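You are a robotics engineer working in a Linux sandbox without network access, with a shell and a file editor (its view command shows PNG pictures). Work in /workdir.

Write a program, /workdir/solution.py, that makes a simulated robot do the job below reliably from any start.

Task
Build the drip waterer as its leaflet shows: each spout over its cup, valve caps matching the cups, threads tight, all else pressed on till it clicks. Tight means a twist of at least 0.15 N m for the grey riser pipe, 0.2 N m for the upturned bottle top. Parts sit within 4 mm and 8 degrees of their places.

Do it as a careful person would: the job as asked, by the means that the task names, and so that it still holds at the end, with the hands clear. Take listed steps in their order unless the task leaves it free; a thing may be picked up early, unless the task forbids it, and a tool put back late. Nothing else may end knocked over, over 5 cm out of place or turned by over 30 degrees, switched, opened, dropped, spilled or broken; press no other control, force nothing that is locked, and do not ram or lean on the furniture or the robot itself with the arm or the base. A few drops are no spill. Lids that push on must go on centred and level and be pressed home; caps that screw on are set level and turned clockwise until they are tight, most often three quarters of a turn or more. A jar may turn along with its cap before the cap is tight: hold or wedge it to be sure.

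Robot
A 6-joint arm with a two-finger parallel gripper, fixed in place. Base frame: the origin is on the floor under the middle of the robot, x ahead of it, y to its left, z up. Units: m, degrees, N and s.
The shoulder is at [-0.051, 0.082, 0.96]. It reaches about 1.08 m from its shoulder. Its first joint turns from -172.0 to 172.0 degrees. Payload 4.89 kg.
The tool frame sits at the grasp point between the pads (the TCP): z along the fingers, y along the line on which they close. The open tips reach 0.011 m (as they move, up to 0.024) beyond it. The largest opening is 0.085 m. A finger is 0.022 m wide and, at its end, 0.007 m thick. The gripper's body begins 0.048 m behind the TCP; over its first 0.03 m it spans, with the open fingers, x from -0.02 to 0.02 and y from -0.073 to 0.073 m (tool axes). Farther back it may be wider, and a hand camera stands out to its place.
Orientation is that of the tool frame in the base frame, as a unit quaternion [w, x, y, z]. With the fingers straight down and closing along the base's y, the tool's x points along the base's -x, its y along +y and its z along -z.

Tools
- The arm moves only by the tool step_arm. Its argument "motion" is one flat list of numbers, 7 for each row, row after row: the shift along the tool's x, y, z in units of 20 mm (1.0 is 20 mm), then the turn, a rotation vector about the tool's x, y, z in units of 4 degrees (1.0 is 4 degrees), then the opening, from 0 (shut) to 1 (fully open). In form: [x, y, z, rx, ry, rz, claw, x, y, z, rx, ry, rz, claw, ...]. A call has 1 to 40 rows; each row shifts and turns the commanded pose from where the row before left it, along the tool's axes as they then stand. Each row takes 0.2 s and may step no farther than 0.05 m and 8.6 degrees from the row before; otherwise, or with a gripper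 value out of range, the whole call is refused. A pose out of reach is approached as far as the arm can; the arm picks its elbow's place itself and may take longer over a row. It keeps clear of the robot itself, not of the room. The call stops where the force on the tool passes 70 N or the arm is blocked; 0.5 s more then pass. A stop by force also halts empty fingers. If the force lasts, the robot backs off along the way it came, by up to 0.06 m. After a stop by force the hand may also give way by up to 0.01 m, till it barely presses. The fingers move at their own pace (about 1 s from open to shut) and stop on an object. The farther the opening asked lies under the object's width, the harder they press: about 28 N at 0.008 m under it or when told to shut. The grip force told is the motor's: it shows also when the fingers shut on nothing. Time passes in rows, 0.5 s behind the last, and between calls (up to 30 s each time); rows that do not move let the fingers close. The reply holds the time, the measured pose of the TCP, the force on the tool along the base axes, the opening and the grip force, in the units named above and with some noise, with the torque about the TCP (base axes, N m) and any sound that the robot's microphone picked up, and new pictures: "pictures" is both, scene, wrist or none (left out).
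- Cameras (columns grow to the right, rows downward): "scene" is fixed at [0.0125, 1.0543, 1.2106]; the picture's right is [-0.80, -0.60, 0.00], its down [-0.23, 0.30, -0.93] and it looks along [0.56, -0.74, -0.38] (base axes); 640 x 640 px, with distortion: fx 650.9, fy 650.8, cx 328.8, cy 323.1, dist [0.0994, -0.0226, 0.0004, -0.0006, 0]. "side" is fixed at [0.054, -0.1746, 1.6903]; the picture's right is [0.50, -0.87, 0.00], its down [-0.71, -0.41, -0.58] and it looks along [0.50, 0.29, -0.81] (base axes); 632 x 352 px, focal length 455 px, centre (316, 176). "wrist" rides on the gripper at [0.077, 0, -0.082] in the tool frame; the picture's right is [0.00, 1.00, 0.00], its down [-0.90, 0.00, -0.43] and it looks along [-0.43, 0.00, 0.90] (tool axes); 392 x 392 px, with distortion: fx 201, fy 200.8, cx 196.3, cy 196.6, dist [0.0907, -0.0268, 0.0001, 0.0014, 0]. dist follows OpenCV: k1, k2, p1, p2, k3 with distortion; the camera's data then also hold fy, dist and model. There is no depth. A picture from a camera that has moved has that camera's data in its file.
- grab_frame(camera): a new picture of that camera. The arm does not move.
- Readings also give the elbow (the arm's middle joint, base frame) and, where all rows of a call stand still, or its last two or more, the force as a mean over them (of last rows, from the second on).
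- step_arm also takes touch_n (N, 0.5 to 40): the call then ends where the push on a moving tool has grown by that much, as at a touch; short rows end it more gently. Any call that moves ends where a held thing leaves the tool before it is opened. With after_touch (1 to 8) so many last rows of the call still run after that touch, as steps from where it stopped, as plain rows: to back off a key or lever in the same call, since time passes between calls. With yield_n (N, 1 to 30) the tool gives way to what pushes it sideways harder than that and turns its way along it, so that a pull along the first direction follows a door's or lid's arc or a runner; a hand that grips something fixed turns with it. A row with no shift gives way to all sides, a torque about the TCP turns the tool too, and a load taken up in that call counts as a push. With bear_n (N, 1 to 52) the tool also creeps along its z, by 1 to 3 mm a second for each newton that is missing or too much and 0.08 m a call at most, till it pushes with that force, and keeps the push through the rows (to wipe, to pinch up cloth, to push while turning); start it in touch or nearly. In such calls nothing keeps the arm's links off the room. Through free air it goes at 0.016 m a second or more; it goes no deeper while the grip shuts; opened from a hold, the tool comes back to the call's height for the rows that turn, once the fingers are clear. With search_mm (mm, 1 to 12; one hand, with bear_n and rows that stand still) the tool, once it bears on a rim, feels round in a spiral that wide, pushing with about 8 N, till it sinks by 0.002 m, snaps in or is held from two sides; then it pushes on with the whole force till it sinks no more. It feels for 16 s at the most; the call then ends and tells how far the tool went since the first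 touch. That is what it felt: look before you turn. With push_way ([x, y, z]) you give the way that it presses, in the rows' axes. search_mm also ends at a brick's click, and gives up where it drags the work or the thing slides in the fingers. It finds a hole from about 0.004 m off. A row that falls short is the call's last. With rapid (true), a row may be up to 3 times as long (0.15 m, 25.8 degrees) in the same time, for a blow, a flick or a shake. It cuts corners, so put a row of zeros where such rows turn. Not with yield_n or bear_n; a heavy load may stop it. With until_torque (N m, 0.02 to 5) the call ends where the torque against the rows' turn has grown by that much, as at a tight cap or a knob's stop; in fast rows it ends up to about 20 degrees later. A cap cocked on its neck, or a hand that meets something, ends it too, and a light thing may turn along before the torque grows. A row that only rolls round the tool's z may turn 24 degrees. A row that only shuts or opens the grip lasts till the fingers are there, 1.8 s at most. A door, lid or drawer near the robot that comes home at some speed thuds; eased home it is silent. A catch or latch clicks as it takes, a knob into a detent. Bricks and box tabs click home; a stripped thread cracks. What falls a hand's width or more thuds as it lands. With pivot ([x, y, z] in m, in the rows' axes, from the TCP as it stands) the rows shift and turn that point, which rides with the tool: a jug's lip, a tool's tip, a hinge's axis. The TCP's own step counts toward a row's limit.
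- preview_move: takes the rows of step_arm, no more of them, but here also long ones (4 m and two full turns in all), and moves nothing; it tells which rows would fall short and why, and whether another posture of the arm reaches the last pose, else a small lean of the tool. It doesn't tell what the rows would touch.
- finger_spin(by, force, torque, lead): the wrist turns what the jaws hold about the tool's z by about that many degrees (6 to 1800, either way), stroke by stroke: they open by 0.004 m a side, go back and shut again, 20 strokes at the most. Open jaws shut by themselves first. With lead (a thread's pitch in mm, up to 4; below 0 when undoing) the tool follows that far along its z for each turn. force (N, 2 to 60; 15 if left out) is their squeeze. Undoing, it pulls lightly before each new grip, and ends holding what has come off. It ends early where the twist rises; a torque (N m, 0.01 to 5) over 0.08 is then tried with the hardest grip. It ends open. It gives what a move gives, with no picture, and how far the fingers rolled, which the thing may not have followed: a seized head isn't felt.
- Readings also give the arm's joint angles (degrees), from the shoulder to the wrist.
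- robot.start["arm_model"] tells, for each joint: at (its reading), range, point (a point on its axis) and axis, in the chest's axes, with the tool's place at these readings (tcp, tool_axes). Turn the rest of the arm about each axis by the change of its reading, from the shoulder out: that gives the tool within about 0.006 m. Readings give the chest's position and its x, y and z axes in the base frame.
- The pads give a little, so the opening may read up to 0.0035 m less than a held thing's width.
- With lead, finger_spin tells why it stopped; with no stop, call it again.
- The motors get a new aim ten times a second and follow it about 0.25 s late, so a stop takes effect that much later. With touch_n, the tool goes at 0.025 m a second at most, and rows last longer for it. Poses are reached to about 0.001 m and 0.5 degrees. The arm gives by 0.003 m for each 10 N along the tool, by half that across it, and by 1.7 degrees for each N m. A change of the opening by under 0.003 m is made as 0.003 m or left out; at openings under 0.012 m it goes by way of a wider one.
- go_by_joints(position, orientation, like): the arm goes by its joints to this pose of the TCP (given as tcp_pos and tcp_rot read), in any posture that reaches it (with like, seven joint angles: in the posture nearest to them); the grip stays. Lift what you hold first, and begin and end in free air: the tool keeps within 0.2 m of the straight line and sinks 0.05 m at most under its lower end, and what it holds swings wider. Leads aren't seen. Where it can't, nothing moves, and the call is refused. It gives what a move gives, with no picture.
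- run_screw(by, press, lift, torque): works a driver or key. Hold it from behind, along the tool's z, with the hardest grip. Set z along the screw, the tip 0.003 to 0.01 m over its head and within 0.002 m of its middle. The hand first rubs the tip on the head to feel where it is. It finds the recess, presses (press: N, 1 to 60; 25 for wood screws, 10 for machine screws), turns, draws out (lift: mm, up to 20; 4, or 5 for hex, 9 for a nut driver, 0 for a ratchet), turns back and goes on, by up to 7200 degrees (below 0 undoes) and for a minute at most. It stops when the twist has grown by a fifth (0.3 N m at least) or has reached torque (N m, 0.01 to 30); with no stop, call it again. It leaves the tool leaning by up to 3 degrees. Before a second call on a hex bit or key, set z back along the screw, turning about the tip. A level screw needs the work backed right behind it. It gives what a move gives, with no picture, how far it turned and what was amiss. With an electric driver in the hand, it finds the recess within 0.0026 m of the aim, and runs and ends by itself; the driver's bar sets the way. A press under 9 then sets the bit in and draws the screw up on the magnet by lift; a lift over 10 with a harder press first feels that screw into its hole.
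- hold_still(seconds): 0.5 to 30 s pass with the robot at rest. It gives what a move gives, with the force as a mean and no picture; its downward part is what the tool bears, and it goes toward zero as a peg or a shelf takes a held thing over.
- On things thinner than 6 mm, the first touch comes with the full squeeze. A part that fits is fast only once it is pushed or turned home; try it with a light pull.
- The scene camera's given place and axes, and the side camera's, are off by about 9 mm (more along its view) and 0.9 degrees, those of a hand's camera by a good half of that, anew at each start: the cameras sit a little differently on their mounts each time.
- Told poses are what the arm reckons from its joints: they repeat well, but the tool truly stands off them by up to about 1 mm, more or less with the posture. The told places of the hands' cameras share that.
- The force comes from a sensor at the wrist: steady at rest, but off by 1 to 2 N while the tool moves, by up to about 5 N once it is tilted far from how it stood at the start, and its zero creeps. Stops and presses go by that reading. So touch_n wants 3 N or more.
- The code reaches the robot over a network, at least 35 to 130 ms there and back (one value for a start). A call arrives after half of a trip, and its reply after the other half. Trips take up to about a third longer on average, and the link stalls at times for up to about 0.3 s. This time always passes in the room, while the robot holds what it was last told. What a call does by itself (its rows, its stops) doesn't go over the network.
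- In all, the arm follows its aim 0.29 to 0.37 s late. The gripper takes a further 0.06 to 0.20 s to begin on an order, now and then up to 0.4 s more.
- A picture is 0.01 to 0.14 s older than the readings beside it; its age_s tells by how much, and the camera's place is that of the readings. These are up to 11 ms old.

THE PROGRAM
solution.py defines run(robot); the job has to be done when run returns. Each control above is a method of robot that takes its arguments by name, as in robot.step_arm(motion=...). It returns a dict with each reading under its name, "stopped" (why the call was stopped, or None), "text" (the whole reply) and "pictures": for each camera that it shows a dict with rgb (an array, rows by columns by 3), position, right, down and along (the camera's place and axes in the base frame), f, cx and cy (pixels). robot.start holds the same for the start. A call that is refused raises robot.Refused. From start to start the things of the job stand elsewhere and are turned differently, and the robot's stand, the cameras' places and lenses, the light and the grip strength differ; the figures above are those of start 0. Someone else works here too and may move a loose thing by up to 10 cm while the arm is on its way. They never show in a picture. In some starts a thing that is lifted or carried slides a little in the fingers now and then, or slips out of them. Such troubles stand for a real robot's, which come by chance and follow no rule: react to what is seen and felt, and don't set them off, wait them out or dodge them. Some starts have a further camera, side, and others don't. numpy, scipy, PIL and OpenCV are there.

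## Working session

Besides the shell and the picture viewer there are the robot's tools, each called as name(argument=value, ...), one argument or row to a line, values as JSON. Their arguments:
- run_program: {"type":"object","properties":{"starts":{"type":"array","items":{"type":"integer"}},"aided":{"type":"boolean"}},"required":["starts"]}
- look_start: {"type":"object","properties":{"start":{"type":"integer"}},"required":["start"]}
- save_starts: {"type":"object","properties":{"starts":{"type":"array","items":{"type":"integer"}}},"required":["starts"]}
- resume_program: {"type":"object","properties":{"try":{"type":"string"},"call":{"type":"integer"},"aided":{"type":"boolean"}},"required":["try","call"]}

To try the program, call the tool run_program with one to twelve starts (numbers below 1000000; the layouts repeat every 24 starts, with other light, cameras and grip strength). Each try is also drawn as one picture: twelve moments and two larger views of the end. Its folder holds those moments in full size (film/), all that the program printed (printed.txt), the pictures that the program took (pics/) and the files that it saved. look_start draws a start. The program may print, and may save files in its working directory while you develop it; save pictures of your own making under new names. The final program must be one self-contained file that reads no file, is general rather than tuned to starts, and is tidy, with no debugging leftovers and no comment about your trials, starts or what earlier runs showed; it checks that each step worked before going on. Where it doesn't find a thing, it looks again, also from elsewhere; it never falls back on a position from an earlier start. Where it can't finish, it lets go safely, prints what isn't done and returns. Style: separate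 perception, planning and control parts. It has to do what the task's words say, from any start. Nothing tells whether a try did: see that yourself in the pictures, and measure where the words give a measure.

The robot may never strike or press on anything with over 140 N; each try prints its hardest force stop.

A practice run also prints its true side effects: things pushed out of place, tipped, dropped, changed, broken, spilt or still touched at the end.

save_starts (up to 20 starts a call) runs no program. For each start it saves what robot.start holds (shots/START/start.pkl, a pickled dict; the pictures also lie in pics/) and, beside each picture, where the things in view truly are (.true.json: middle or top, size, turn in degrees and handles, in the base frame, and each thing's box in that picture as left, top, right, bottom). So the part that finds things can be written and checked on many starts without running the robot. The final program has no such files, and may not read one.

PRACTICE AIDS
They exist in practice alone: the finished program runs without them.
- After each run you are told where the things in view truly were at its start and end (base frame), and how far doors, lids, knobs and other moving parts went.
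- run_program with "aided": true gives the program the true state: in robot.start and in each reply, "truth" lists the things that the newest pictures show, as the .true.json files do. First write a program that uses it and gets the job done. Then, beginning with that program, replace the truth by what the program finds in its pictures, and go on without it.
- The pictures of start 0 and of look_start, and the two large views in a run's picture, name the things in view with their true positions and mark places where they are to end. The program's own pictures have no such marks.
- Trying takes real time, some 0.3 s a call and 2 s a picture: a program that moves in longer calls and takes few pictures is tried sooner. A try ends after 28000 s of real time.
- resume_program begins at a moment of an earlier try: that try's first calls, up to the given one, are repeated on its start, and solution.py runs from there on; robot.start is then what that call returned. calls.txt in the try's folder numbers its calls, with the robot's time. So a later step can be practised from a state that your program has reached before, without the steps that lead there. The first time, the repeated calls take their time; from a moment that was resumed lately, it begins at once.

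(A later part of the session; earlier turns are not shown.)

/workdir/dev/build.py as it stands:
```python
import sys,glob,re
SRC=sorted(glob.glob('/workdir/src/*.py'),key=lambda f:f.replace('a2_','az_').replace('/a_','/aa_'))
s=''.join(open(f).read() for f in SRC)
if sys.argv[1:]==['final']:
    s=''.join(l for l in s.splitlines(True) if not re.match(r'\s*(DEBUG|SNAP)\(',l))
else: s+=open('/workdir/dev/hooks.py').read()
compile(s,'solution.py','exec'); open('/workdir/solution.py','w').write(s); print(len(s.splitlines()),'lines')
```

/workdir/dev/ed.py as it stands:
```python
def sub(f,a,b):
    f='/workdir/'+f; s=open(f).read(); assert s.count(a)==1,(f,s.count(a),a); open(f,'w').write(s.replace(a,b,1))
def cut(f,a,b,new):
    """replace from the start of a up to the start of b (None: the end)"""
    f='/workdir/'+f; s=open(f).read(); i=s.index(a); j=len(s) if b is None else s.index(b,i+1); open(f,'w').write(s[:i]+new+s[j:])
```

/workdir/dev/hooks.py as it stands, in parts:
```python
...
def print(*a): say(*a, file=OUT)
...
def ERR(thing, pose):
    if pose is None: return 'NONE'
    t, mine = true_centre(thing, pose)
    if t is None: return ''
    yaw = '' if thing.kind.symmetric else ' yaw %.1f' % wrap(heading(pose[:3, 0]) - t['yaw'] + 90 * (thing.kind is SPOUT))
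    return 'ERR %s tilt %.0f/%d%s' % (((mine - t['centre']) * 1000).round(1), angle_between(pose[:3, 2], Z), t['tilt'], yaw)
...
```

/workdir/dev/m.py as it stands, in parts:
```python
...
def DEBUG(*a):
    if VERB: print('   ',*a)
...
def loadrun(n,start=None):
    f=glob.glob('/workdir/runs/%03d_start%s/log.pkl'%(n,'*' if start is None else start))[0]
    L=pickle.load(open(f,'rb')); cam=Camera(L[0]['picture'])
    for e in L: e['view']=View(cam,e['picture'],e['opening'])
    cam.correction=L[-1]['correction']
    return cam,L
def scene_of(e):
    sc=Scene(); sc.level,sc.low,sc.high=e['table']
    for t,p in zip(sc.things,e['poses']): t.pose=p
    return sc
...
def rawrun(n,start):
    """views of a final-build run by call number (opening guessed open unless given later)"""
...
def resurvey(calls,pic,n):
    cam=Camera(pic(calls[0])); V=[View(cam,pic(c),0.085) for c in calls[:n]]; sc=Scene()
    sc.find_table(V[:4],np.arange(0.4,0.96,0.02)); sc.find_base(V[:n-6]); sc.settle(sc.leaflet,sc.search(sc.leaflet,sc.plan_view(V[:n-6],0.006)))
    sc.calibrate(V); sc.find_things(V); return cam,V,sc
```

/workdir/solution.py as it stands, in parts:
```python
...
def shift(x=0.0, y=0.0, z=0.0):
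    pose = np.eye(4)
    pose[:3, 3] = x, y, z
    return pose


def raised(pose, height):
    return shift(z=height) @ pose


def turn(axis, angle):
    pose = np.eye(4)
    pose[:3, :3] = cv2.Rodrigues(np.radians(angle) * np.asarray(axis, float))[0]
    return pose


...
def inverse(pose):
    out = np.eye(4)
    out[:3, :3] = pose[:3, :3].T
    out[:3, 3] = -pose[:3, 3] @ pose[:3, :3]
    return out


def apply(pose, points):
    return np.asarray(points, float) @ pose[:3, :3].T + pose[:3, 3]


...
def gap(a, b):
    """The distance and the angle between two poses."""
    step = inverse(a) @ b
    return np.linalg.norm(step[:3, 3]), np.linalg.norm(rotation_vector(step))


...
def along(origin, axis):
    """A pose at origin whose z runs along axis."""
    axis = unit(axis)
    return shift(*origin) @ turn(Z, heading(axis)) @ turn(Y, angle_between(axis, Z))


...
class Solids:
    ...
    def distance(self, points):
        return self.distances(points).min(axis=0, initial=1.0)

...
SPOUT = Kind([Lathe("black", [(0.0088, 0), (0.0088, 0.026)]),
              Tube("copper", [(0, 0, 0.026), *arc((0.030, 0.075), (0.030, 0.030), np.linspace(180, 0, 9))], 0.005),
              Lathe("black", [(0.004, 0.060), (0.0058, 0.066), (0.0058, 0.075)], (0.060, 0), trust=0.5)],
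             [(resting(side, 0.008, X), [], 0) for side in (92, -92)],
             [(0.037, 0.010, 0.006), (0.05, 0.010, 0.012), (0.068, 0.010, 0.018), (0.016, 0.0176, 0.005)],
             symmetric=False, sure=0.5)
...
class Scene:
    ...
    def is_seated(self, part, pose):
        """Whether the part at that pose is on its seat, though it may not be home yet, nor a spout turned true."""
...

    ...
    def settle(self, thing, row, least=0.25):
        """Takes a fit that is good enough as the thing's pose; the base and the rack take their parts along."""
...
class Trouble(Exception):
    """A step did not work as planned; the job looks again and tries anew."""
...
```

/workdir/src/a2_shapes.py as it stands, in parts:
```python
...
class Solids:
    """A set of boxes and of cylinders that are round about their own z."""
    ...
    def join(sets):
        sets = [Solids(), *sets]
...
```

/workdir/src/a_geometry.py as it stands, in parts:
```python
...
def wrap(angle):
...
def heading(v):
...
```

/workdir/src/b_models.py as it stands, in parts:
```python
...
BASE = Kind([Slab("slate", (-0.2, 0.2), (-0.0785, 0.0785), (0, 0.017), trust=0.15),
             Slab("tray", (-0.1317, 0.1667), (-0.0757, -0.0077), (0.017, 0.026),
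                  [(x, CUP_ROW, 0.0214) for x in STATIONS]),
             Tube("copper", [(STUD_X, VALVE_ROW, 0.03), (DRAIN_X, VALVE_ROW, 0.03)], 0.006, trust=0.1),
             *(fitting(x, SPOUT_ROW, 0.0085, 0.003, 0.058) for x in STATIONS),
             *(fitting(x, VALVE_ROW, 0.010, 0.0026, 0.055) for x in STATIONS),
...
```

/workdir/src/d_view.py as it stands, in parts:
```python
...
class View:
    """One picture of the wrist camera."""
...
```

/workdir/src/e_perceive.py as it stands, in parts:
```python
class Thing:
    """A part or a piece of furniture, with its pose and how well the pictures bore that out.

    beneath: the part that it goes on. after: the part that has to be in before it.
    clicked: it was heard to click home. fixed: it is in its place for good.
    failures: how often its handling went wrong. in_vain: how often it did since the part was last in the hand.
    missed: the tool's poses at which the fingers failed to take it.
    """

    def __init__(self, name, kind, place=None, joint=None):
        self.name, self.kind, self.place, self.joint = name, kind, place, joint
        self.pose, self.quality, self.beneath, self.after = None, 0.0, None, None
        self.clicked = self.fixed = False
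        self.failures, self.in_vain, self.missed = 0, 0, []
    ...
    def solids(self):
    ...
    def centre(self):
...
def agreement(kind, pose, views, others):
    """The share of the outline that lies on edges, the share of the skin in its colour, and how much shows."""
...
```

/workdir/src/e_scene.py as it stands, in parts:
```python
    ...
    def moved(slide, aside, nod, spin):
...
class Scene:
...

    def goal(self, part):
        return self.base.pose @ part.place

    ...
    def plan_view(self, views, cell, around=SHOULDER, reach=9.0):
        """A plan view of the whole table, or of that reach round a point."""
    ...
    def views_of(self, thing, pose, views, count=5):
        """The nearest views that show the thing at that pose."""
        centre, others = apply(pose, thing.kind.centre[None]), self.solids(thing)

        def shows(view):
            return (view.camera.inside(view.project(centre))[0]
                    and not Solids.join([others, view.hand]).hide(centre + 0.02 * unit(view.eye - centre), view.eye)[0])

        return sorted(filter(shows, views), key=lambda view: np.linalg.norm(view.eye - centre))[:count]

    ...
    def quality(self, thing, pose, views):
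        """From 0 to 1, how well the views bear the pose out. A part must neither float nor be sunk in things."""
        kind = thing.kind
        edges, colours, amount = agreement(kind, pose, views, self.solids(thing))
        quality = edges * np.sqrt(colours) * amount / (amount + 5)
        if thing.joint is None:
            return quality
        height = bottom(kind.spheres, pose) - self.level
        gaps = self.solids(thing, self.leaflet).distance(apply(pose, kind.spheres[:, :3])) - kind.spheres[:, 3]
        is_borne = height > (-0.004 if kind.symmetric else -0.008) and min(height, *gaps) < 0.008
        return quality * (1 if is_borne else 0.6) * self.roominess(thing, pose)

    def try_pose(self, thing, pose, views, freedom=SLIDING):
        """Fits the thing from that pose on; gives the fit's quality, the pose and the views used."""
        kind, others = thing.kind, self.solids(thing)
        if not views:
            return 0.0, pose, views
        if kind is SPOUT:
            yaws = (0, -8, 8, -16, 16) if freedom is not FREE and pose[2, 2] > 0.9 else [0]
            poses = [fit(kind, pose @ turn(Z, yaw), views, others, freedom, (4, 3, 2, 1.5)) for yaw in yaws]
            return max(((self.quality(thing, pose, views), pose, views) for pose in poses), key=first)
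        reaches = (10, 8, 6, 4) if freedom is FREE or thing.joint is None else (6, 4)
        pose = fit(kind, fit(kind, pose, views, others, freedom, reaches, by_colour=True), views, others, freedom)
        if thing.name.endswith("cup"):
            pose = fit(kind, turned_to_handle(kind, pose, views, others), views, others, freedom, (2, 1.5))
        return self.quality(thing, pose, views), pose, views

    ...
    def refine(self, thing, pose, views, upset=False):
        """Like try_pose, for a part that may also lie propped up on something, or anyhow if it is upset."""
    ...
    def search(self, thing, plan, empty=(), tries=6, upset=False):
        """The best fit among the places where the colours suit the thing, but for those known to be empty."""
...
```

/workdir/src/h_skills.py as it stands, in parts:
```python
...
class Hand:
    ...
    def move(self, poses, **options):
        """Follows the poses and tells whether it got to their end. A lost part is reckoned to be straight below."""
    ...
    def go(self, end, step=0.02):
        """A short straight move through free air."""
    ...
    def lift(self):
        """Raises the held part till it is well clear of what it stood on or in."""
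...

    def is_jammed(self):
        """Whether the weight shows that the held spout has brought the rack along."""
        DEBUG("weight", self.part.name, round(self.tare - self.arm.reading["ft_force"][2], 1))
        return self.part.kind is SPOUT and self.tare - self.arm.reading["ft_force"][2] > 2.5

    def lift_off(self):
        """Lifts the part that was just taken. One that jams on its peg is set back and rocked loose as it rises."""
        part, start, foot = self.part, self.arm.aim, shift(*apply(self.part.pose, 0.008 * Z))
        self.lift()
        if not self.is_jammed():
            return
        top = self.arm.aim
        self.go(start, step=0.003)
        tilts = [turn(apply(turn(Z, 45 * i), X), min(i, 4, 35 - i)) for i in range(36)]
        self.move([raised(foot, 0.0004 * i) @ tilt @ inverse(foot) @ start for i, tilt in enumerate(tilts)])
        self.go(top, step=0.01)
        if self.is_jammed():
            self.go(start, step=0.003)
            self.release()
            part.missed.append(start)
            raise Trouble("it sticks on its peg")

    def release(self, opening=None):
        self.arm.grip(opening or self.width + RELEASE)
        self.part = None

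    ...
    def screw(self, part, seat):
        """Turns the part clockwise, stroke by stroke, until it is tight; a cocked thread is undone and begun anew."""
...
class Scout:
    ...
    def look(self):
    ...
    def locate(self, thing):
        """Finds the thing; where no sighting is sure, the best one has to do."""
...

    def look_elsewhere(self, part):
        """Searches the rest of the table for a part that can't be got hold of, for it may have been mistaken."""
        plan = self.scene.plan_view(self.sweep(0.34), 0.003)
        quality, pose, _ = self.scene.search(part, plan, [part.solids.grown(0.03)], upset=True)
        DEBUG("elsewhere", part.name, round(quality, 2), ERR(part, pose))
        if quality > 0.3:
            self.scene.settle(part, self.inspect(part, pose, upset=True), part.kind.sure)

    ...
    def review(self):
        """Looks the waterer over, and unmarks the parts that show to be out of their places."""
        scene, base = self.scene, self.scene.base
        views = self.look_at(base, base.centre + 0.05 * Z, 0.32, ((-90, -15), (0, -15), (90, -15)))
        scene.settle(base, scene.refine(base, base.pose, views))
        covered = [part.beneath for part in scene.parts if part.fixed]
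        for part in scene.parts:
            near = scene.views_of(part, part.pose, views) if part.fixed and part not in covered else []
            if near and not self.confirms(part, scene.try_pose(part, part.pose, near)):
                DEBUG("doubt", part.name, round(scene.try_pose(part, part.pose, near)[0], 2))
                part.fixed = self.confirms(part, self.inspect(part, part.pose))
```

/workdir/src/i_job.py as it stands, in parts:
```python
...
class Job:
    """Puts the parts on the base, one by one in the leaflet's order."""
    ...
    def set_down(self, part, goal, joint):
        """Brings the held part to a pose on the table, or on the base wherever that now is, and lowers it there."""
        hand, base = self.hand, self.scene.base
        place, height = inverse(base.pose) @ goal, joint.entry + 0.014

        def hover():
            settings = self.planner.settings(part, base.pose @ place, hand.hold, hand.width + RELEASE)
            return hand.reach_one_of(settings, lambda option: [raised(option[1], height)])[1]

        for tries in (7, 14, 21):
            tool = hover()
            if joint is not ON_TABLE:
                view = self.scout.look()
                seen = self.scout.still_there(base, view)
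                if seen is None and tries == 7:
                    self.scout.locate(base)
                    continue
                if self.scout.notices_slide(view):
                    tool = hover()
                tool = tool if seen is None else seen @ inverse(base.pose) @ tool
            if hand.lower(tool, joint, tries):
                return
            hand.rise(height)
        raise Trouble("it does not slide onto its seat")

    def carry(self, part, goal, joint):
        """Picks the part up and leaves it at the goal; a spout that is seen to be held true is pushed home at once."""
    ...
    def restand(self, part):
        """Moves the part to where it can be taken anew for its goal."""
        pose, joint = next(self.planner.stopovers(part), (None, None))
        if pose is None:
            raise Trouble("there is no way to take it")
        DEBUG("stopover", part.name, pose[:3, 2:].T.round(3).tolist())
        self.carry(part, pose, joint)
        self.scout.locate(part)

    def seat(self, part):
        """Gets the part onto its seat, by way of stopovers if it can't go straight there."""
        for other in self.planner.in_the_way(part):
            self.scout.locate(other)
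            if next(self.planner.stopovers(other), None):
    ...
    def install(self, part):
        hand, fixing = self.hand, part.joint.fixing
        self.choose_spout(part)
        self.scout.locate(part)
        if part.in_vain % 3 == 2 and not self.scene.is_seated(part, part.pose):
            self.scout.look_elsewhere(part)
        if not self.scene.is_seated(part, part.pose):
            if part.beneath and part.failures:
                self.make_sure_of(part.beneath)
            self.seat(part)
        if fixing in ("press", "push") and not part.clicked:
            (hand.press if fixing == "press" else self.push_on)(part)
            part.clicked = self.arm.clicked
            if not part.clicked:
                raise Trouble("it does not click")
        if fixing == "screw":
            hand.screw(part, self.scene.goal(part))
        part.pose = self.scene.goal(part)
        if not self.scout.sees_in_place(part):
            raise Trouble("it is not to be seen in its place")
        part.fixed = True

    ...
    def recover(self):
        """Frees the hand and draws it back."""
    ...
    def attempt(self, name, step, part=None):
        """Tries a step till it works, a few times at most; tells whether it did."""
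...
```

```bash
cd /workdir && cat > dev/u5.py <<'E'
exec(open('/workdir/dev/m.py').read())
calls,pic=rawrun(48,208)
n=sum(c<=62 for c in calls)
cam,V,sc=resurvey(calls,pic,n)
for p in sc.parts[:13]: p.pose=sc.goal(p); p.fixed=True
pipe=sc.parts[13]; pipe.pose=None
for c in [c for c in calls if 400<c<492]:
    v=View(cam,pic(c),0.03)
    amount=agreement(BASE,sc.base.pose,[v],sc.solids(sc.base))[2]
    if amount<40: continue
    q,pose,_=sc.refine(sc.base,sc.base.pose,[v])
    print(c,round(amount),round(q,2),((pose-sc.base.pose)[:2,3]*1000).round(1),round(wrap(heading(pose[:3,0])-heading(sc.base.pose[:3,0])),2),'stud',((pose@pipe.place-sc.goal(pipe))[:2,3]*1000).round(1))
E
python dev/u5.py; grep -h "weight" runs/04[0-6]_start*/debug.txt | awk '{n=$4; for(i=5;i<NF;i++) n=n" "$i; v=$NF; if(!(n in mx)||v>mx[n]) mx[n]=v; c[n]++} END {for(k in mx) print k, c[k], mx[k]}'
```

```text
407 75 0.64 [-0.3 -0.1] 0.07 stud [-0.5 -0. ]
413 79 0.68 [-0.4 -0.2] 0.01 stud [-0.5 -0.2]
419 57 0.66 [-0.2 -0.3] 0.01 stud [-0.2 -0.3]
444 47 0.61 [ 0. -0.] -0.12 stud [ 0.3 -0.2]
447 44 0.17 [-12.3   9.9] 1.81 stud [-17.5  11.5]
yellow cup 18 2.2
yellow valve cap 12 1.1
red valve cap 12 1.1
bottle top 14 1.7
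strainer 12 2.1
white valve cap 12 1.2
white cup 13 2.6
lid 11 1.4
red cup's spout 12 1.7
drain cap 17 1.2
riser pipe 14 2.0
white cup's spout 12 1.5
blue cup 12 3.5
red cup 12 2.7
blue cup's spout 12 1.5
yellow cup's spout 12 1.8
blue valve cap 12 1.4
```

```bash
cd /workdir && python - <<'E'
exec(open('/workdir/dev/ed.py').read())
H,J='src/h_skills.py','src/i_job.py'
s=open(H).read()
a=s.index('    def is_jammed(self):'); b=s.index('    def release(self, opening=None):')
s=s[:a]+'''    def is_jammed(self):
        """Whether the weight shows that the held part has brought the rack or the base along."""
        DEBUG("weight", self.part.name, round(self.tare - self.arm.reading["ft_force"][2], 1))
        return self.tare - self.arm.reading["ft_force"][2] > (2.5 if self.part.kind is SPOUT else 6)

    def lift_off(self):
        """Lifts the part that was just taken. A spout that jams is rocked loose; what stays fast is set back."""
        part, start, foot = self.part, self.arm.aim, shift(*apply(self.part.pose, 0.008 * Z))
        self.lift()
        if part.kind is SPOUT and self.is_jammed():
            top = self.arm.aim
            self.go(start, step=0.003)
            tilts = [turn(apply(turn(Z, 45 * i), X), min(i, 4, 35 - i)) for i in range(36)]
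            self.move([raised(foot, 0.0004 * i) @ tilt @ inverse(foot) @ start for i, tilt in enumerate(tilts)])
            self.go(top, step=0.01)
        if self.is_jammed():
            self.go(start, step=0.003)
            self.release()
            part.missed.append(start)
            raise Trouble("it does not come loose")

'''+s[b:]
open(H,'w').write(s)
sub(H,'''    def look_elsewhere(self, part):
''','''    def finds_seated(self, part):
        """Locates the part and tells whether it is on its seat. If it is only near that, the base may have shifted."""
        scene = self.scene
        self.locate(part)
        if not scene.is_seated(part, part.pose) and scene.base.solids.distance([part.pose[:3, 3]])[0] < 0.01 \\
                or part.beneath and not scene.is_seated(part, part.pose) and gap(part.pose, scene.goal(part))[0] < 0.03:
            self.locate(scene.base)
        return scene.is_seated(part, part.pose)

    def look_elsewhere(self, part):
''')
sub(H,'''        if not scene.is_seated(part, part.pose) and scene.base.solids.distance([part.pose[:3, 3]])[0] < 0.01 \\
                or part.beneath and not scene.is_seated(part, part.pose) and gap(part.pose, scene.goal(part))[0] < 0.03:
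''','''        if not scene.is_seated(part, part.pose) and (part.clicked or gap(part.pose, scene.goal(part))[0] < 0.04):
''')
sub(H,'''        scene.settle(base, scene.refine(base, base.pose, views))
''','''        if not scene.settle(base, scene.refine(base, base.pose, views), BASE.sure):
            self.locate(base)
''')
sub(J,'''        self.scout.locate(part)
        if not self.scene.is_seated(part, part.pose):
            raise Trouble("it does not stand on its stem")
''','''        if not self.scout.finds_seated(part):
            raise Trouble("it does not stand on its stem")
''')
sub(J,'''        self.scout.locate(part)
        if part.in_vain % 3 == 2 and not self.scene.is_seated(part, part.pose):
            self.scout.look_elsewhere(part)
        if not self.scene.is_seated(part, part.pose):
            if part.beneath and part.failures:
''','''        if not self.scout.finds_seated(part):
            if part.in_vain % 3 == 2:
                self.scout.look_elsewhere(part)
            if part.beneath and part.failures:
''')
sub(J,'''            hand.screw(part, self.scene.goal(part))
''','''            hand.screw(part, self.scene.goal(part))
            part.clicked = True
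''')
sub(J,'''        for tries in (7, 14, 21):
            tool = hover()
''','''        for tries in (7, 14, 21):
            if tries == 14:
                self.scout.locate(base)
            tool = hover()
''')
sub(J,'''                if seen is None and tries == 7:
                    self.scout.locate(base)
                    continue
''','''                if seen is None and tries == 7:
                    continue
''')
sub('src/e_perceive.py','''    clicked: it was heard to click home. fixed: it is in its place for good.
''','''    clicked: it was heard to click home, or screwed tight. fixed: it is in its place for good.
''')
E
sed -n '/def install/,/part.fixed = True/p' src/i_job.py
cat > dev/x_pipe.py <<'E'


def stale_base(self):
    sc = self.scene
    self.attempt("survey", self.scout.survey)
    for p in sc.parts[:14]: p.pose, p.fixed = sc.goal(p), True
    pipe = sc.parts[13]; pipe.fixed = False
    print("--- A: pull on the screwed pipe"); self.scout.locate(pipe)
    try: self.carry(pipe, sc.goal(pipe), pipe.joint)
    except Trouble as t: print("TROUBLE", t); self.recover()
    self.scout.look(); print("base after", ERR(sc.base, sc.base.pose))
    print("--- B: stale base"); pipe.missed.clear()
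    sc.settle(sc.base, (1, shift(-0.005, 0.001) @ sc.base.pose))
    for p in sc.parts[13:]: self.attempt(p.name, functools.partial(self.install, p), p)
    print("--- C: review with a stale base"); sc.settle(sc.base, (1, shift(-0.03, 0.03) @ sc.base.pose))
    self.attempt("review", self.scout.review); print("base after", ERR(sc.base, sc.base.pose))
Job.run = stale_base
MAXPICS = 260
E
python dev/build.py && cat dev/x_pipe.py >> solution.py
```

```text
    def install(self, part):
        hand, fixing = self.hand, part.joint.fixing
        self.choose_spout(part)
        if not self.scout.finds_seated(part):
            if part.in_vain % 3 == 2:
                self.scout.look_elsewhere(part)
            if part.beneath and part.failures:
                self.make_sure_of(part.beneath)
            self.seat(part)
        if fixing in ("press", "push") and not part.clicked:
            (hand.press if fixing == "press" else self.push_on)(part)
            part.clicked = self.arm.clicked
            if not part.clicked:
                raise Trouble("it does not click")
        if fixing == "screw":
            hand.screw(part, self.scene.goal(part))
            part.clicked = True
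        part.pose = self.scene.goal(part)
        if not self.scout.sees_in_place(part):
            raise Trouble("it is not to be seen in its place")
        part.fixed = True
2472 lines
```

```bash
cd /workdir && python - <<'E'
exec(open('/workdir/dev/ed.py').read())
sub('src/i_job.py','''        if not self.scout.finds_seated(part):
            if part.in_vain % 3 == 2:
                self.scout.look_elsewhere(part)
            if part.beneath and part.failures:
''','''        if not self.scout.finds_seated(part) and part.in_vain % 3 == 2:
            self.scout.look_elsewhere(part)
        if not self.scene.is_seated(part, part.pose):
            if part.beneath and part.failures:
''')
E
python dev/build.py && cat dev/x_pipe.py >> solution.py
```

```text
2472 lines
```

resume_program(
  try="048_start208",
  call=557,
  aided=true,
)

```text
start 208: the program ran to its end; ended at 1699 s after 507 calls; force stops 0; side effects: none; picture: runs/049_start208/film.png
truly, at the start (base frame, m): slate waterer base middle [0.562, 0.215, 0.749], turned -90.0 degrees; red succulent cup middle [0.775, 0.091, 0.757], turned 52.0 degrees; orange strainer middle [0.492, 0.729, 0.74], turned -52.0 degrees; blue succulent cup middle [0.407, -0.017, 0.757], turned -160.0 degrees; white succulent cup middle [0.456, 0.527, 0.757], turned -133.0 degrees; yellow succulent cup middle [0.349, 0.606, 0.757], turned -88.0 degrees; blue valve cap middle [0.431, 0.323, 0.73], turned -103.0 degrees; yellow valve cap middle [0.416, 0.094, 0.73], turned 69.0 degrees; copper spout middle [0.615, -0.104, 0.787], turned -173.0 degrees; copper spout middle [0.556, -0.112, 0.787], turned -173.0 degrees; copper spout middle [0.675, -0.097, 0.787], turned -173.0 degrees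; white valve cap middle [0.31, 0.445, 0.73], turned -19.0 degrees; copper spout middle [0.734, -0.089, 0.787], turned -173.0 degrees; black drain cap middle [0.325, -0.045, 0.73], turned -70.0 degrees; grey riser pipe middle [0.416, 0.412, 0.735], turned -102.0 degrees; red valve cap middle [0.322, 0.38, 0.73], turned -136.0 degrees
truly, at the end (base frame, m): slate waterer base middle [0.564, 0.215, 0.749], turned -90.0 degrees; red succulent cup middle [0.513, 0.305, 0.775], turned -148.0 degrees; orange strainer middle [0.492, 0.729, 0.74], turned -52.0 degrees; blue succulent cup middle [0.513, 0.155, 0.775], turned -151.0 degrees; white succulent cup middle [0.514, 0.08, 0.775], turned -149.0 degrees; yellow succulent cup middle [0.514, 0.231, 0.775], turned -149.0 degrees; blue valve cap middle [0.619, 0.16, 0.775], turned -90.0 degrees; yellow valve cap middle [0.62, 0.235, 0.775], turned 96.0 degrees; copper spout middle [0.553, 0.159, 0.82], turned -89.0 degrees; copper spout middle [0.553, 0.084, 0.82], turned -89.0 degrees; copper spout middle [0.553, 0.235, 0.82], turned -91.0 degrees; white valve cap middle [0.619, 0.085, 0.775], turned -60.0 degrees; copper spout middle [0.553, 0.31, 0.82], turned -90.0 degrees; black drain cap middle [0.619, 0.037, 0.774], turned -65.0 degrees; grey riser pipe middle [0.62, 0.38, 0.819], turned -36.0 degrees; red valve cap middle [0.62, 0.31, 0.775], turned -164.0 degrees
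END ['red cup', 'yellow cup', 'blue cup', 'white cup', 'red valve cap', 'yellow valve cap', 'blue valve cap', 'white valve cap', "red cup's spout", "yellow cup's spout", "blue cup's spout", "white cup's spout", 'drain cap', 'riser pipe', 'strainer', 'bottle top', 'lid'] robot 1699s real 503s cpu 35s pics 162
```

```bash
cd /workdir && cut -c1-170 runs/049_start208/debug.txt | head -60; grep -v "^  " runs/049_start208/debug.txt | cut -c1-150 | head -40
```

```text
  1051s #0 ===== survey
survey: the base is not to be seen
  1144s #75 ===== survey
survey: the base is not to be seen
  1237s #147 ===== survey
survey: the base is not to be seen
  1332s #222 ===== survey
survey: the base is not to be seen
  1424s #291 ===== survey
survey: the base is not to be seen
  1516s #363 ===== survey
survey: the base is not to be seen
  1608s #435 ===== survey
survey: the base is not to be seen
Traceback (most recent call last):
  File "solution.py", line 2469, in run
    try: job.run()
         ~~~~~~~^^
  File "solution.py", line 2478, in stale_base
    for p in sc.parts[:14]: p.pose, p.fixed = sc.goal(p), True
                                              ~~~~~~~^^^
  File "solution.py", line 1121, in goal
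    return self.base.pose @ part.place
           ~~~~~~~~~~~~~~~^~~~~~~~~~~~
ValueError: matmul: Input operand 0 does not have enough dimensions (has 0, gufunc core with signature (n?,k),(k,m?)->(n?,m?) requires 1)

END ['red cup', 'yellow cup', 'blue cup', 'white cup', 'red valve cap', 'yellow valve cap', 'blue valve cap', 'white valve cap', "red cup's spout", "yellow cup's spout", 
survey: the base is not to be seen
survey: the base is not to be seen
survey: the base is not to be seen
survey: the base is not to be seen
survey: the base is not to be seen
survey: the base is not to be seen
survey: the base is not to be seen
Traceback (most recent call last):
ValueError: matmul: Input operand 0 does not have enough dimensions (has 0, gufunc core with signature (n?,k),(k,m?)->(n?,m?) requires 1)

END ['red cup', 'yellow cup', 'blue cup', 'white cup', 'red valve cap', 'yellow valve cap', 'blue valve cap', 'white valve cap', "red cup's spout", "y
```

```bash
cd /workdir && cat > dev/seed.py <<'E'
# seed.py RUN START: prints a function that seeds a job with the scene of that run's first survey
exec(open('/workdir/dev/m.py').read())
calls,pic=rawrun(int(sys.argv[1]),int(sys.argv[2]))
cam,V,sc=resurvey(calls,pic,sum(c<=62 for c in calls))
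print('\n\ndef seed(job):')
print('    sc = job.scene; sc.level, sc.low, sc.high = %r, np.array(%r), np.array(%r)'%(float(sc.level),sc.low.tolist(),sc.high.tolist()))
print('    job.scout.camera.correction = np.array(%r)'%cam.correction.tolist())
print('    for t, p in zip(sc.things, %r): t.pose = None if p is None else np.array(p)'%[None if t.pose is None else t.pose.tolist() for t in sc.things])
print('    job.arm.asked = job.arm.opening')
E
python dev/seed.py 48 208 > /tmp/seed208.py && sed -i 's/    self.attempt("survey", self.scout.survey)/    seed(self)/' dev/x_pipe.py && python dev/build.py && cat /tmp/seed208.py dev/x_pipe.py >> solution.py && python -c "import ast;ast.parse(open('/workdir/solution.py').read())"
```

```text
2472 lines
```

resume_program(
  try="048_start208",
  call=557,
  aided=true,
)

```text
start 208: the program ran to its end; ended at 2330 s after 852 calls; force stops 0; side effects: none; picture: runs/050_start208/film.png
truly, at the start (base frame, m): slate waterer base middle [0.562, 0.215, 0.749], turned -90.0 degrees; red succulent cup middle [0.775, 0.091, 0.757], turned 52.0 degrees; orange strainer middle [0.492, 0.729, 0.74], turned -52.0 degrees; blue succulent cup middle [0.407, -0.017, 0.757], turned -160.0 degrees; white succulent cup middle [0.456, 0.527, 0.757], turned -133.0 degrees; yellow succulent cup middle [0.349, 0.606, 0.757], turned -88.0 degrees; blue valve cap middle [0.431, 0.323, 0.73], turned -103.0 degrees; yellow valve cap middle [0.416, 0.094, 0.73], turned 69.0 degrees; copper spout middle [0.615, -0.104, 0.787], turned -173.0 degrees; copper spout middle [0.556, -0.112, 0.787], turned -173.0 degrees; copper spout middle [0.675, -0.097, 0.787], turned -173.0 degrees; white valve cap middle [0.31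, 0.445, 0.73], turned -19.0 degrees; copper spout middle [0.734, -0.089, 0.787], turned -173.0 degrees; black drain cap middle [0.325, -0.045, 0.73], turned -70.0 degrees; grey riser pipe middle [0.416, 0.412, 0.735], turned -102.0 degrees; red valve cap middle [0.322, 0.38, 0.73], turned -136.0 degrees
truly, at the end (base frame, m): slate waterer base middle [0.565, 0.215, 0.749], turned -91.0 degrees; red succulent cup middle [0.515, 0.306, 0.775], turned -149.0 degrees; orange strainer middle [0.623, 0.38, 0.87], turned -71.0 degrees; blue succulent cup middle [0.515, 0.156, 0.775], turned -152.0 degrees; white succulent cup middle [0.514, 0.081, 0.775], turned -149.0 degrees; yellow succulent cup middle [0.516, 0.232, 0.775], turned -150.0 degrees; blue valve cap middle [0.621, 0.16, 0.775], turned -90.0 degrees; yellow valve cap middle [0.621, 0.235, 0.775], turned 95.0 degrees; copper spout middle [0.554, 0.16, 0.82], turned -89.0 degrees; copper spout middle [0.553, 0.085, 0.82], turned -90.0 degrees; copper spout middle [0.555, 0.236, 0.82], turned -91.0 degrees; white valve cap middle [0.62, 0.085, 0.775], turned -60.0 degrees; copper spout middle [0.555, 0.31, 0.82], turned -90.0 degrees; black drain cap middle [0.619, 0.037, 0.774], turned -65.0 degrees; grey riser pipe middle [0.623, 0.38, 0.819], turned -39.0 degrees; red valve cap middle [0.622, 0.31, 0.775], turned -164.0 degrees
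END [] robot 2330s real 1211s cpu 76s pics 261
```

```bash
cd /workdir && cut -c1-150 runs/050_start208/debug.txt | grep -v "checked\|twists\|TEXT heard: snap\|torque" | head -90
```

```text
--- A: pull on the screwed pipe
  1063s #9 confirm riser pipe 0.62 moved [ 0.003 -0.001  0.001] ERR [-0.  -1.1  0.5] tilt 0/0
  1066s #11 grasp (0.074, 0.013, 0.008, 0, None) 135
  1066s #12 check riser pipe [0. 0. 0.] ERR [-0.  -1.1  0.5] tilt 0/0
  1072s #15 gripped 0.0241 0.024
  1074s #17 weight riser pipe 25.8
TROUBLE it does not come loose
base after ERR [-3.1 -0.4 -0.4] tilt 0/0 yaw 0.3
--- B: stale base
  1080s #21 ===== riser pipe
  1091s #30 confirm riser pipe 0.64 moved [ 0.001   0.0005 -0.0007] ERR [ 0.1 -0.8  0.4] tilt 0/0
  1107s #39 confirm base 0.52 moved [ 0.0075 -0.0013  0.    ] ERR [-0.6 -0.7 -0.4] tilt 0/0 yaw -0.5
  1121s #45 stroke 0 lean 0 0.0 over seat 0.8 0.02 [-0.01, 0.03, 0.29] [0.2, -0.1, -0.2]
  1123s #46 twist 0.27 0.25
  1125s #48 check riser pipe [0. 0. 0.] ERR [-0.  -1.3 -0.4] tilt 0/0
  1125s #48 ===== strainer
  1140s #57 confirm strainer 0.69 moved [0.0001 0.0004 0.    ] ERR [-0.4 -0.2  0.1] tilt 0/0
  1146s #59 grasp (0.033, 0.0035, 0.008, 0, None) 45
  1146s #60 check strainer [0. 0. 0.] ERR [-0.4 -0.2  0.1] tilt 0/0
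  1152s #63 gripped 0.0168 0.0166
  1154s #65 weight strainer 0.9
  1161s #68 check base [0.2 0.4 0. ] ERR [-0.4 -0.3 -0.4] tilt 0/0 yaw -0.5
  1172s #71 lowered [-0.2 -0.3  0.3] [-1.4, -0.7, 9.3]
  1176s #74 check strainer [0. 0. 0.] ERR [-1.  -1.3 -0.9] tilt 0/0
  1176s #74 ===== bottle top
  1188s #83 confirm bottle top 0.74 moved [-0.0001  0.      0.0002] 
  1194s #85 grasp (0.105, 0.016, 0.008, 45, None) 135.85996921627964
  1194s #86 check bottle top [0. 0. 0.] 
  1201s #89 gripped 0.0577 0.057
  1203s #91 weight bottle top 0.6
  1211s #94 check base [0. 0. 0.] ERR [-0.6 -0.7 -0.4] tilt 0/0 yaw -0.5
  1216s #96 lowered [ 0.8  0.1 30. ] [-1.6, -1.3, 3.2]
  1224s #99 lowered [-0.3  0.2  9.4] [-2.0, -0.6, 2.1]
  1254s #106 stroke 37 lean 0 2.2 over seat 7.2 0.04 [0.15, -0.01, 0.07] [1.4, -2.4, 4.6]
  1256s #107 twist -inf -inf
  1281s #110 stroke 37 lean 0 2.5 over seat 4.7 0.03 [0.01, 0.07, 0.07] [-0.5, -3.6, 4.2]
  1283s #111 twist -inf -inf
  1306s #114 stroke 37 lean 0 2.4 over seat 2.3 0.02 [-0.06, 0.19, 0.05] [1.7, -5.4, 3.9]
  1308s #115 twist -inf -inf
  1335s #125 stroke 23 lean 0 1.5 over seat 0.8 0.02 [-0.02, 0.0, 0.31] [0.4, 0.4, 0.5]
  1336s #126 twist 0.29 0.28
  1338s #128 check bottle top [0. 0. 0.] 
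  1338s #128 ===== lid
  1352s #137 confirm lid 0.79 moved [0.0001 0.0002 0.    ] 
  1356s #139 grasp (0.024, 0.008, 0.008, 0, None) 45
  1356s #140 check lid [0. 0. 0.] 
  1362s #143 gripped 0.0175 0.018
  1363s #145 weight lid 0.7
  1363s #147 TEXT stopped in row 10: the held thing left the tool; the commanded pose is now the measured one
lid: it slipped out of the fingers
  1369s #148 ===== lid
  1380s #157 confirm lid 0.13 moved [-0.0017  0.0084  0.    ] 
  1380s #157 searched for lid 0.77 [[-0.0, 0.0, 1.0], [0.47, 0.662, 0.72]]
  1393s #166 confirm lid 0.8 moved [ 0.0001  0.     -0.0004] 
  1406s #175 confirm bottle top 0.66 moved [0.0002 0.0003 0.0018] 
  1412s #177 grasp (0.024, 0.008, 0.008, 0, None) 150
  1412s #178 check lid [0. 0. 0.] 
  1418s #181 gripped 0.0178 0.018
  1420s #183 weight lid 0.3
  1427s #186 check base [0.3 0.3 0. ] ERR [-0.3 -0.4 -0.4] tilt 0/0 yaw 0.5
  1434s #188 lowered [-0.2 -0.2  1.2] [-0.2, -0.4, 1.5]
  1443s #194 top [ 0.1 -0.2  1. ]
  1446s #195 pushed 22 [0.6226 0.3786 1.0347] ['snap']
  1448s #197 check lid [0. 0. 0.] 
--- C: review with a stale base
  1448s #197 ===== review
  1479s #215 confirm base 0.11 moved [-0.0061 -0.0034  0.    ] ERR [-36.7  25.9  -0.4] tilt 0/0 yaw 3.6
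  1479s #215 searched for base 0.24 [[0.0, 0.0, 1.0], [0.566, 0.214, 0.72]]
  1494s #224 confirm base 0.24 moved [-0.0006  0.      0.    ] ERR [-0.1 -0.9 -0.4] tilt 0/0 yaw 0.5
  1494s #224 searched for base 0.07 [[0.0, 0.0, 1.0], [0.654, 0.181, 0.72]]
  1512s #233 searched for base 0.1 [[0.0, 0.0, 1.0], [0.561, -0.011, 0.72]]
  1552s #263 searched for base 0.08 [[0.0, 0.0, 1.0], [0.566, 0.0, 0.72]]
  1628s #335 searched for base 0.09 [[0.0, 0.0, 1.0], [0.564, -0.01, 0.72]]
review: it is not to be found
  1633s #336 ===== review
  1665s #354 confirm base 0.11 moved [-0.0071 -0.002   0.    ] ERR [-37.7  27.3  -0.4] tilt 0/0 yaw 3.3
  1665s #354 searched for base 0.25 [[0.0, 0.0, 1.0], [0.566, 0.214, 0.72]]
  1680s #363 confirm base 0.24 moved [-0.0005  0.0007  0.    ] ERR [ 0.2 -0.7 -0.4] tilt 0/0 yaw 0.5
  1680s #363 searched for base 0.08 [[0.0, 0.0, 1.0], [0.452, 0.166, 0.72]]
  1698s #372 searched for base 0.09 [[0.0, 0.0, 1.0], [0.563, 0.421, 0.72]]
  1737s #402 searched for base 0.09 [[0.0, 0.0, 1.0], [0.565, -0.002, 0.72]]
  1814s #474 searched for base 0.09 [[0.0, 0.0, 1.0], [0.565, -0.01, 0.72]]
review: it is not to be found
  1819s #475 ===== review
  1850s #493 confirm base 0.11 moved [-0.007  -0.0023  0.    ] ERR [-37.6  27.   -0.4] tilt 0/0 yaw 2.6
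  1850s #493 searched for base 0.25 [[0.0, 0.0, 1.0], [0.566, 0.214, 0.72]]
  1865s #502 confirm base 0.25 moved [-0.0007  0.0003  0.    ] ERR [ 0.  -0.6 -0.4] tilt 0/0 yaw 0.4
  1865s #502 searched for base 0.08 [[0.0, 0.0, 1.0], [0.455, 0.157, 0.72]]
  1883s #511 searched for base 0.11 [[0.0, 0.0, 1.0], [0.562, -0.012, 0.72]]
  1922s #541 searched for base 0.09 [[0.0, 0.0, 1.0], [0.563, 0.01, 0.72]]
```

```bash
cd /workdir && cat > dev/u6.py <<'E'
exec(open('/workdir/dev/m.py').read())
cam,L=loadrun(50)
E=[e for e in L if 205<e['call']<=215]; print([e['call'] for e in E])
for sh in ((0,0,0),(-0.03,0.03,0),(0.06,-0.07,0),(-0.02,0.09,12),(0.0,-0.075,0)):
    sc=scene_of([e for e in L if e['call']==197][0])
    for p in sc.parts: p.fixed=True; p.pose=sc.goal(p)
    true=sc.base.pose; sc.settle(sc.base,(1,shift(*sh[:2])@true@turn(Z,sh[2])))
    V=[e['view'] for e in E]
    q0=sc.refine(sc.base,sc.base.pose,V)[0]
    q,pose,_=sc.search(sc.base,sc.plan_view(V,0.006,sc.base.centre,0.15))
    print(sh,'local',round(q0,2),'search',round(q,2),None if pose is None else np.round(gap(pose,true),4))
E
python dev/u6.py; python - <<'E'
exec(open('/workdir/dev/ed.py').read())
S='src/e_scene.py'
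sub(S,'''    def goal(self, part):
''','''    def surroundings(self, thing, pose):
        """The other things, were this one at that pose: the base would have its fixed parts with it."""
        borne = [part for part in self.parts if part.fixed and thing is self.base]
        return Solids.join([self.solids(thing, *borne), *(part.kind.solids.moved(pose @ part.place) for part in borne)])

    def goal(self, part):
''')
sub(S,'''agreement(kind, pose, views, self.solids(thing))''','''agreement(kind, pose, views, self.surroundings(thing, pose))''')
sub(S,'''        kind, others = thing.kind, self.solids(thing)
        if not views:''','''        kind, others = thing.kind, self.surroundings(thing, pose)
        if not views:''')
sub(S,'''        centre, others = apply(pose, thing.kind.centre[None]), self.solids(thing)
''','''        centre, others = apply(pose, thing.kind.centre[None]), self.solids(thing)
''')
E
echo after; python dev/u6.py
```

```text
[206, 209, 212, 215]
(0, 0, 0) local 0.63 search 0.64 [0.0004 0.0186]
(-0.03, 0.03, 0) local 0.11 search 0.26 [0.0012 0.3105]
(0.06, -0.07, 0) local 0.08 search 0.16 [0.0241 0.1262]
(-0.02, 0.09, 12) local 0.11 search 0.29 [0.0006 0.0759]
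(0.0, -0.075, 0) local 0.4 search 0.19 [  0.1187 179.9733]
after
[206, 209, 212, 215]
(0, 0, 0) local 0.63 search 0.59 [0.0009 0.2754]
(-0.03, 0.03, 0) local 0.13 search 0.63 [0.0006 0.1165]
(0.06, -0.07, 0) local 0.09 search 0.15 [0.0698 2.4632]
(-0.02, 0.09, 12) local 0.13 search 0.65 [0.0004 0.034 ]
(0.0, -0.075, 0) local 0.4 search 0.18 [0.113  0.6514]
```

```bash
cd /workdir && python dev/build.py final && python dev/lint.py; awk 'length>120' solution.py; wc -l solution.py; grep -n "DEBUG\|SNAP\|seed(" solution.py | head
```

```text
2401 lines
unused []
skin 284 {'eye'}
undefined set()
[]
2401 solution.py
```

```bash
cd /workdir && cp solution.py /tmp/final_v4.py && rm -rf /tmp/src_bak8 && cp -r src /tmp/src_bak8 && python -c "import ast;ast.parse(open('solution.py').read())" && md5sum solution.py
```

```text
d9f1057c39e8ee6d87f8cde33a23d87f  solution.py
```

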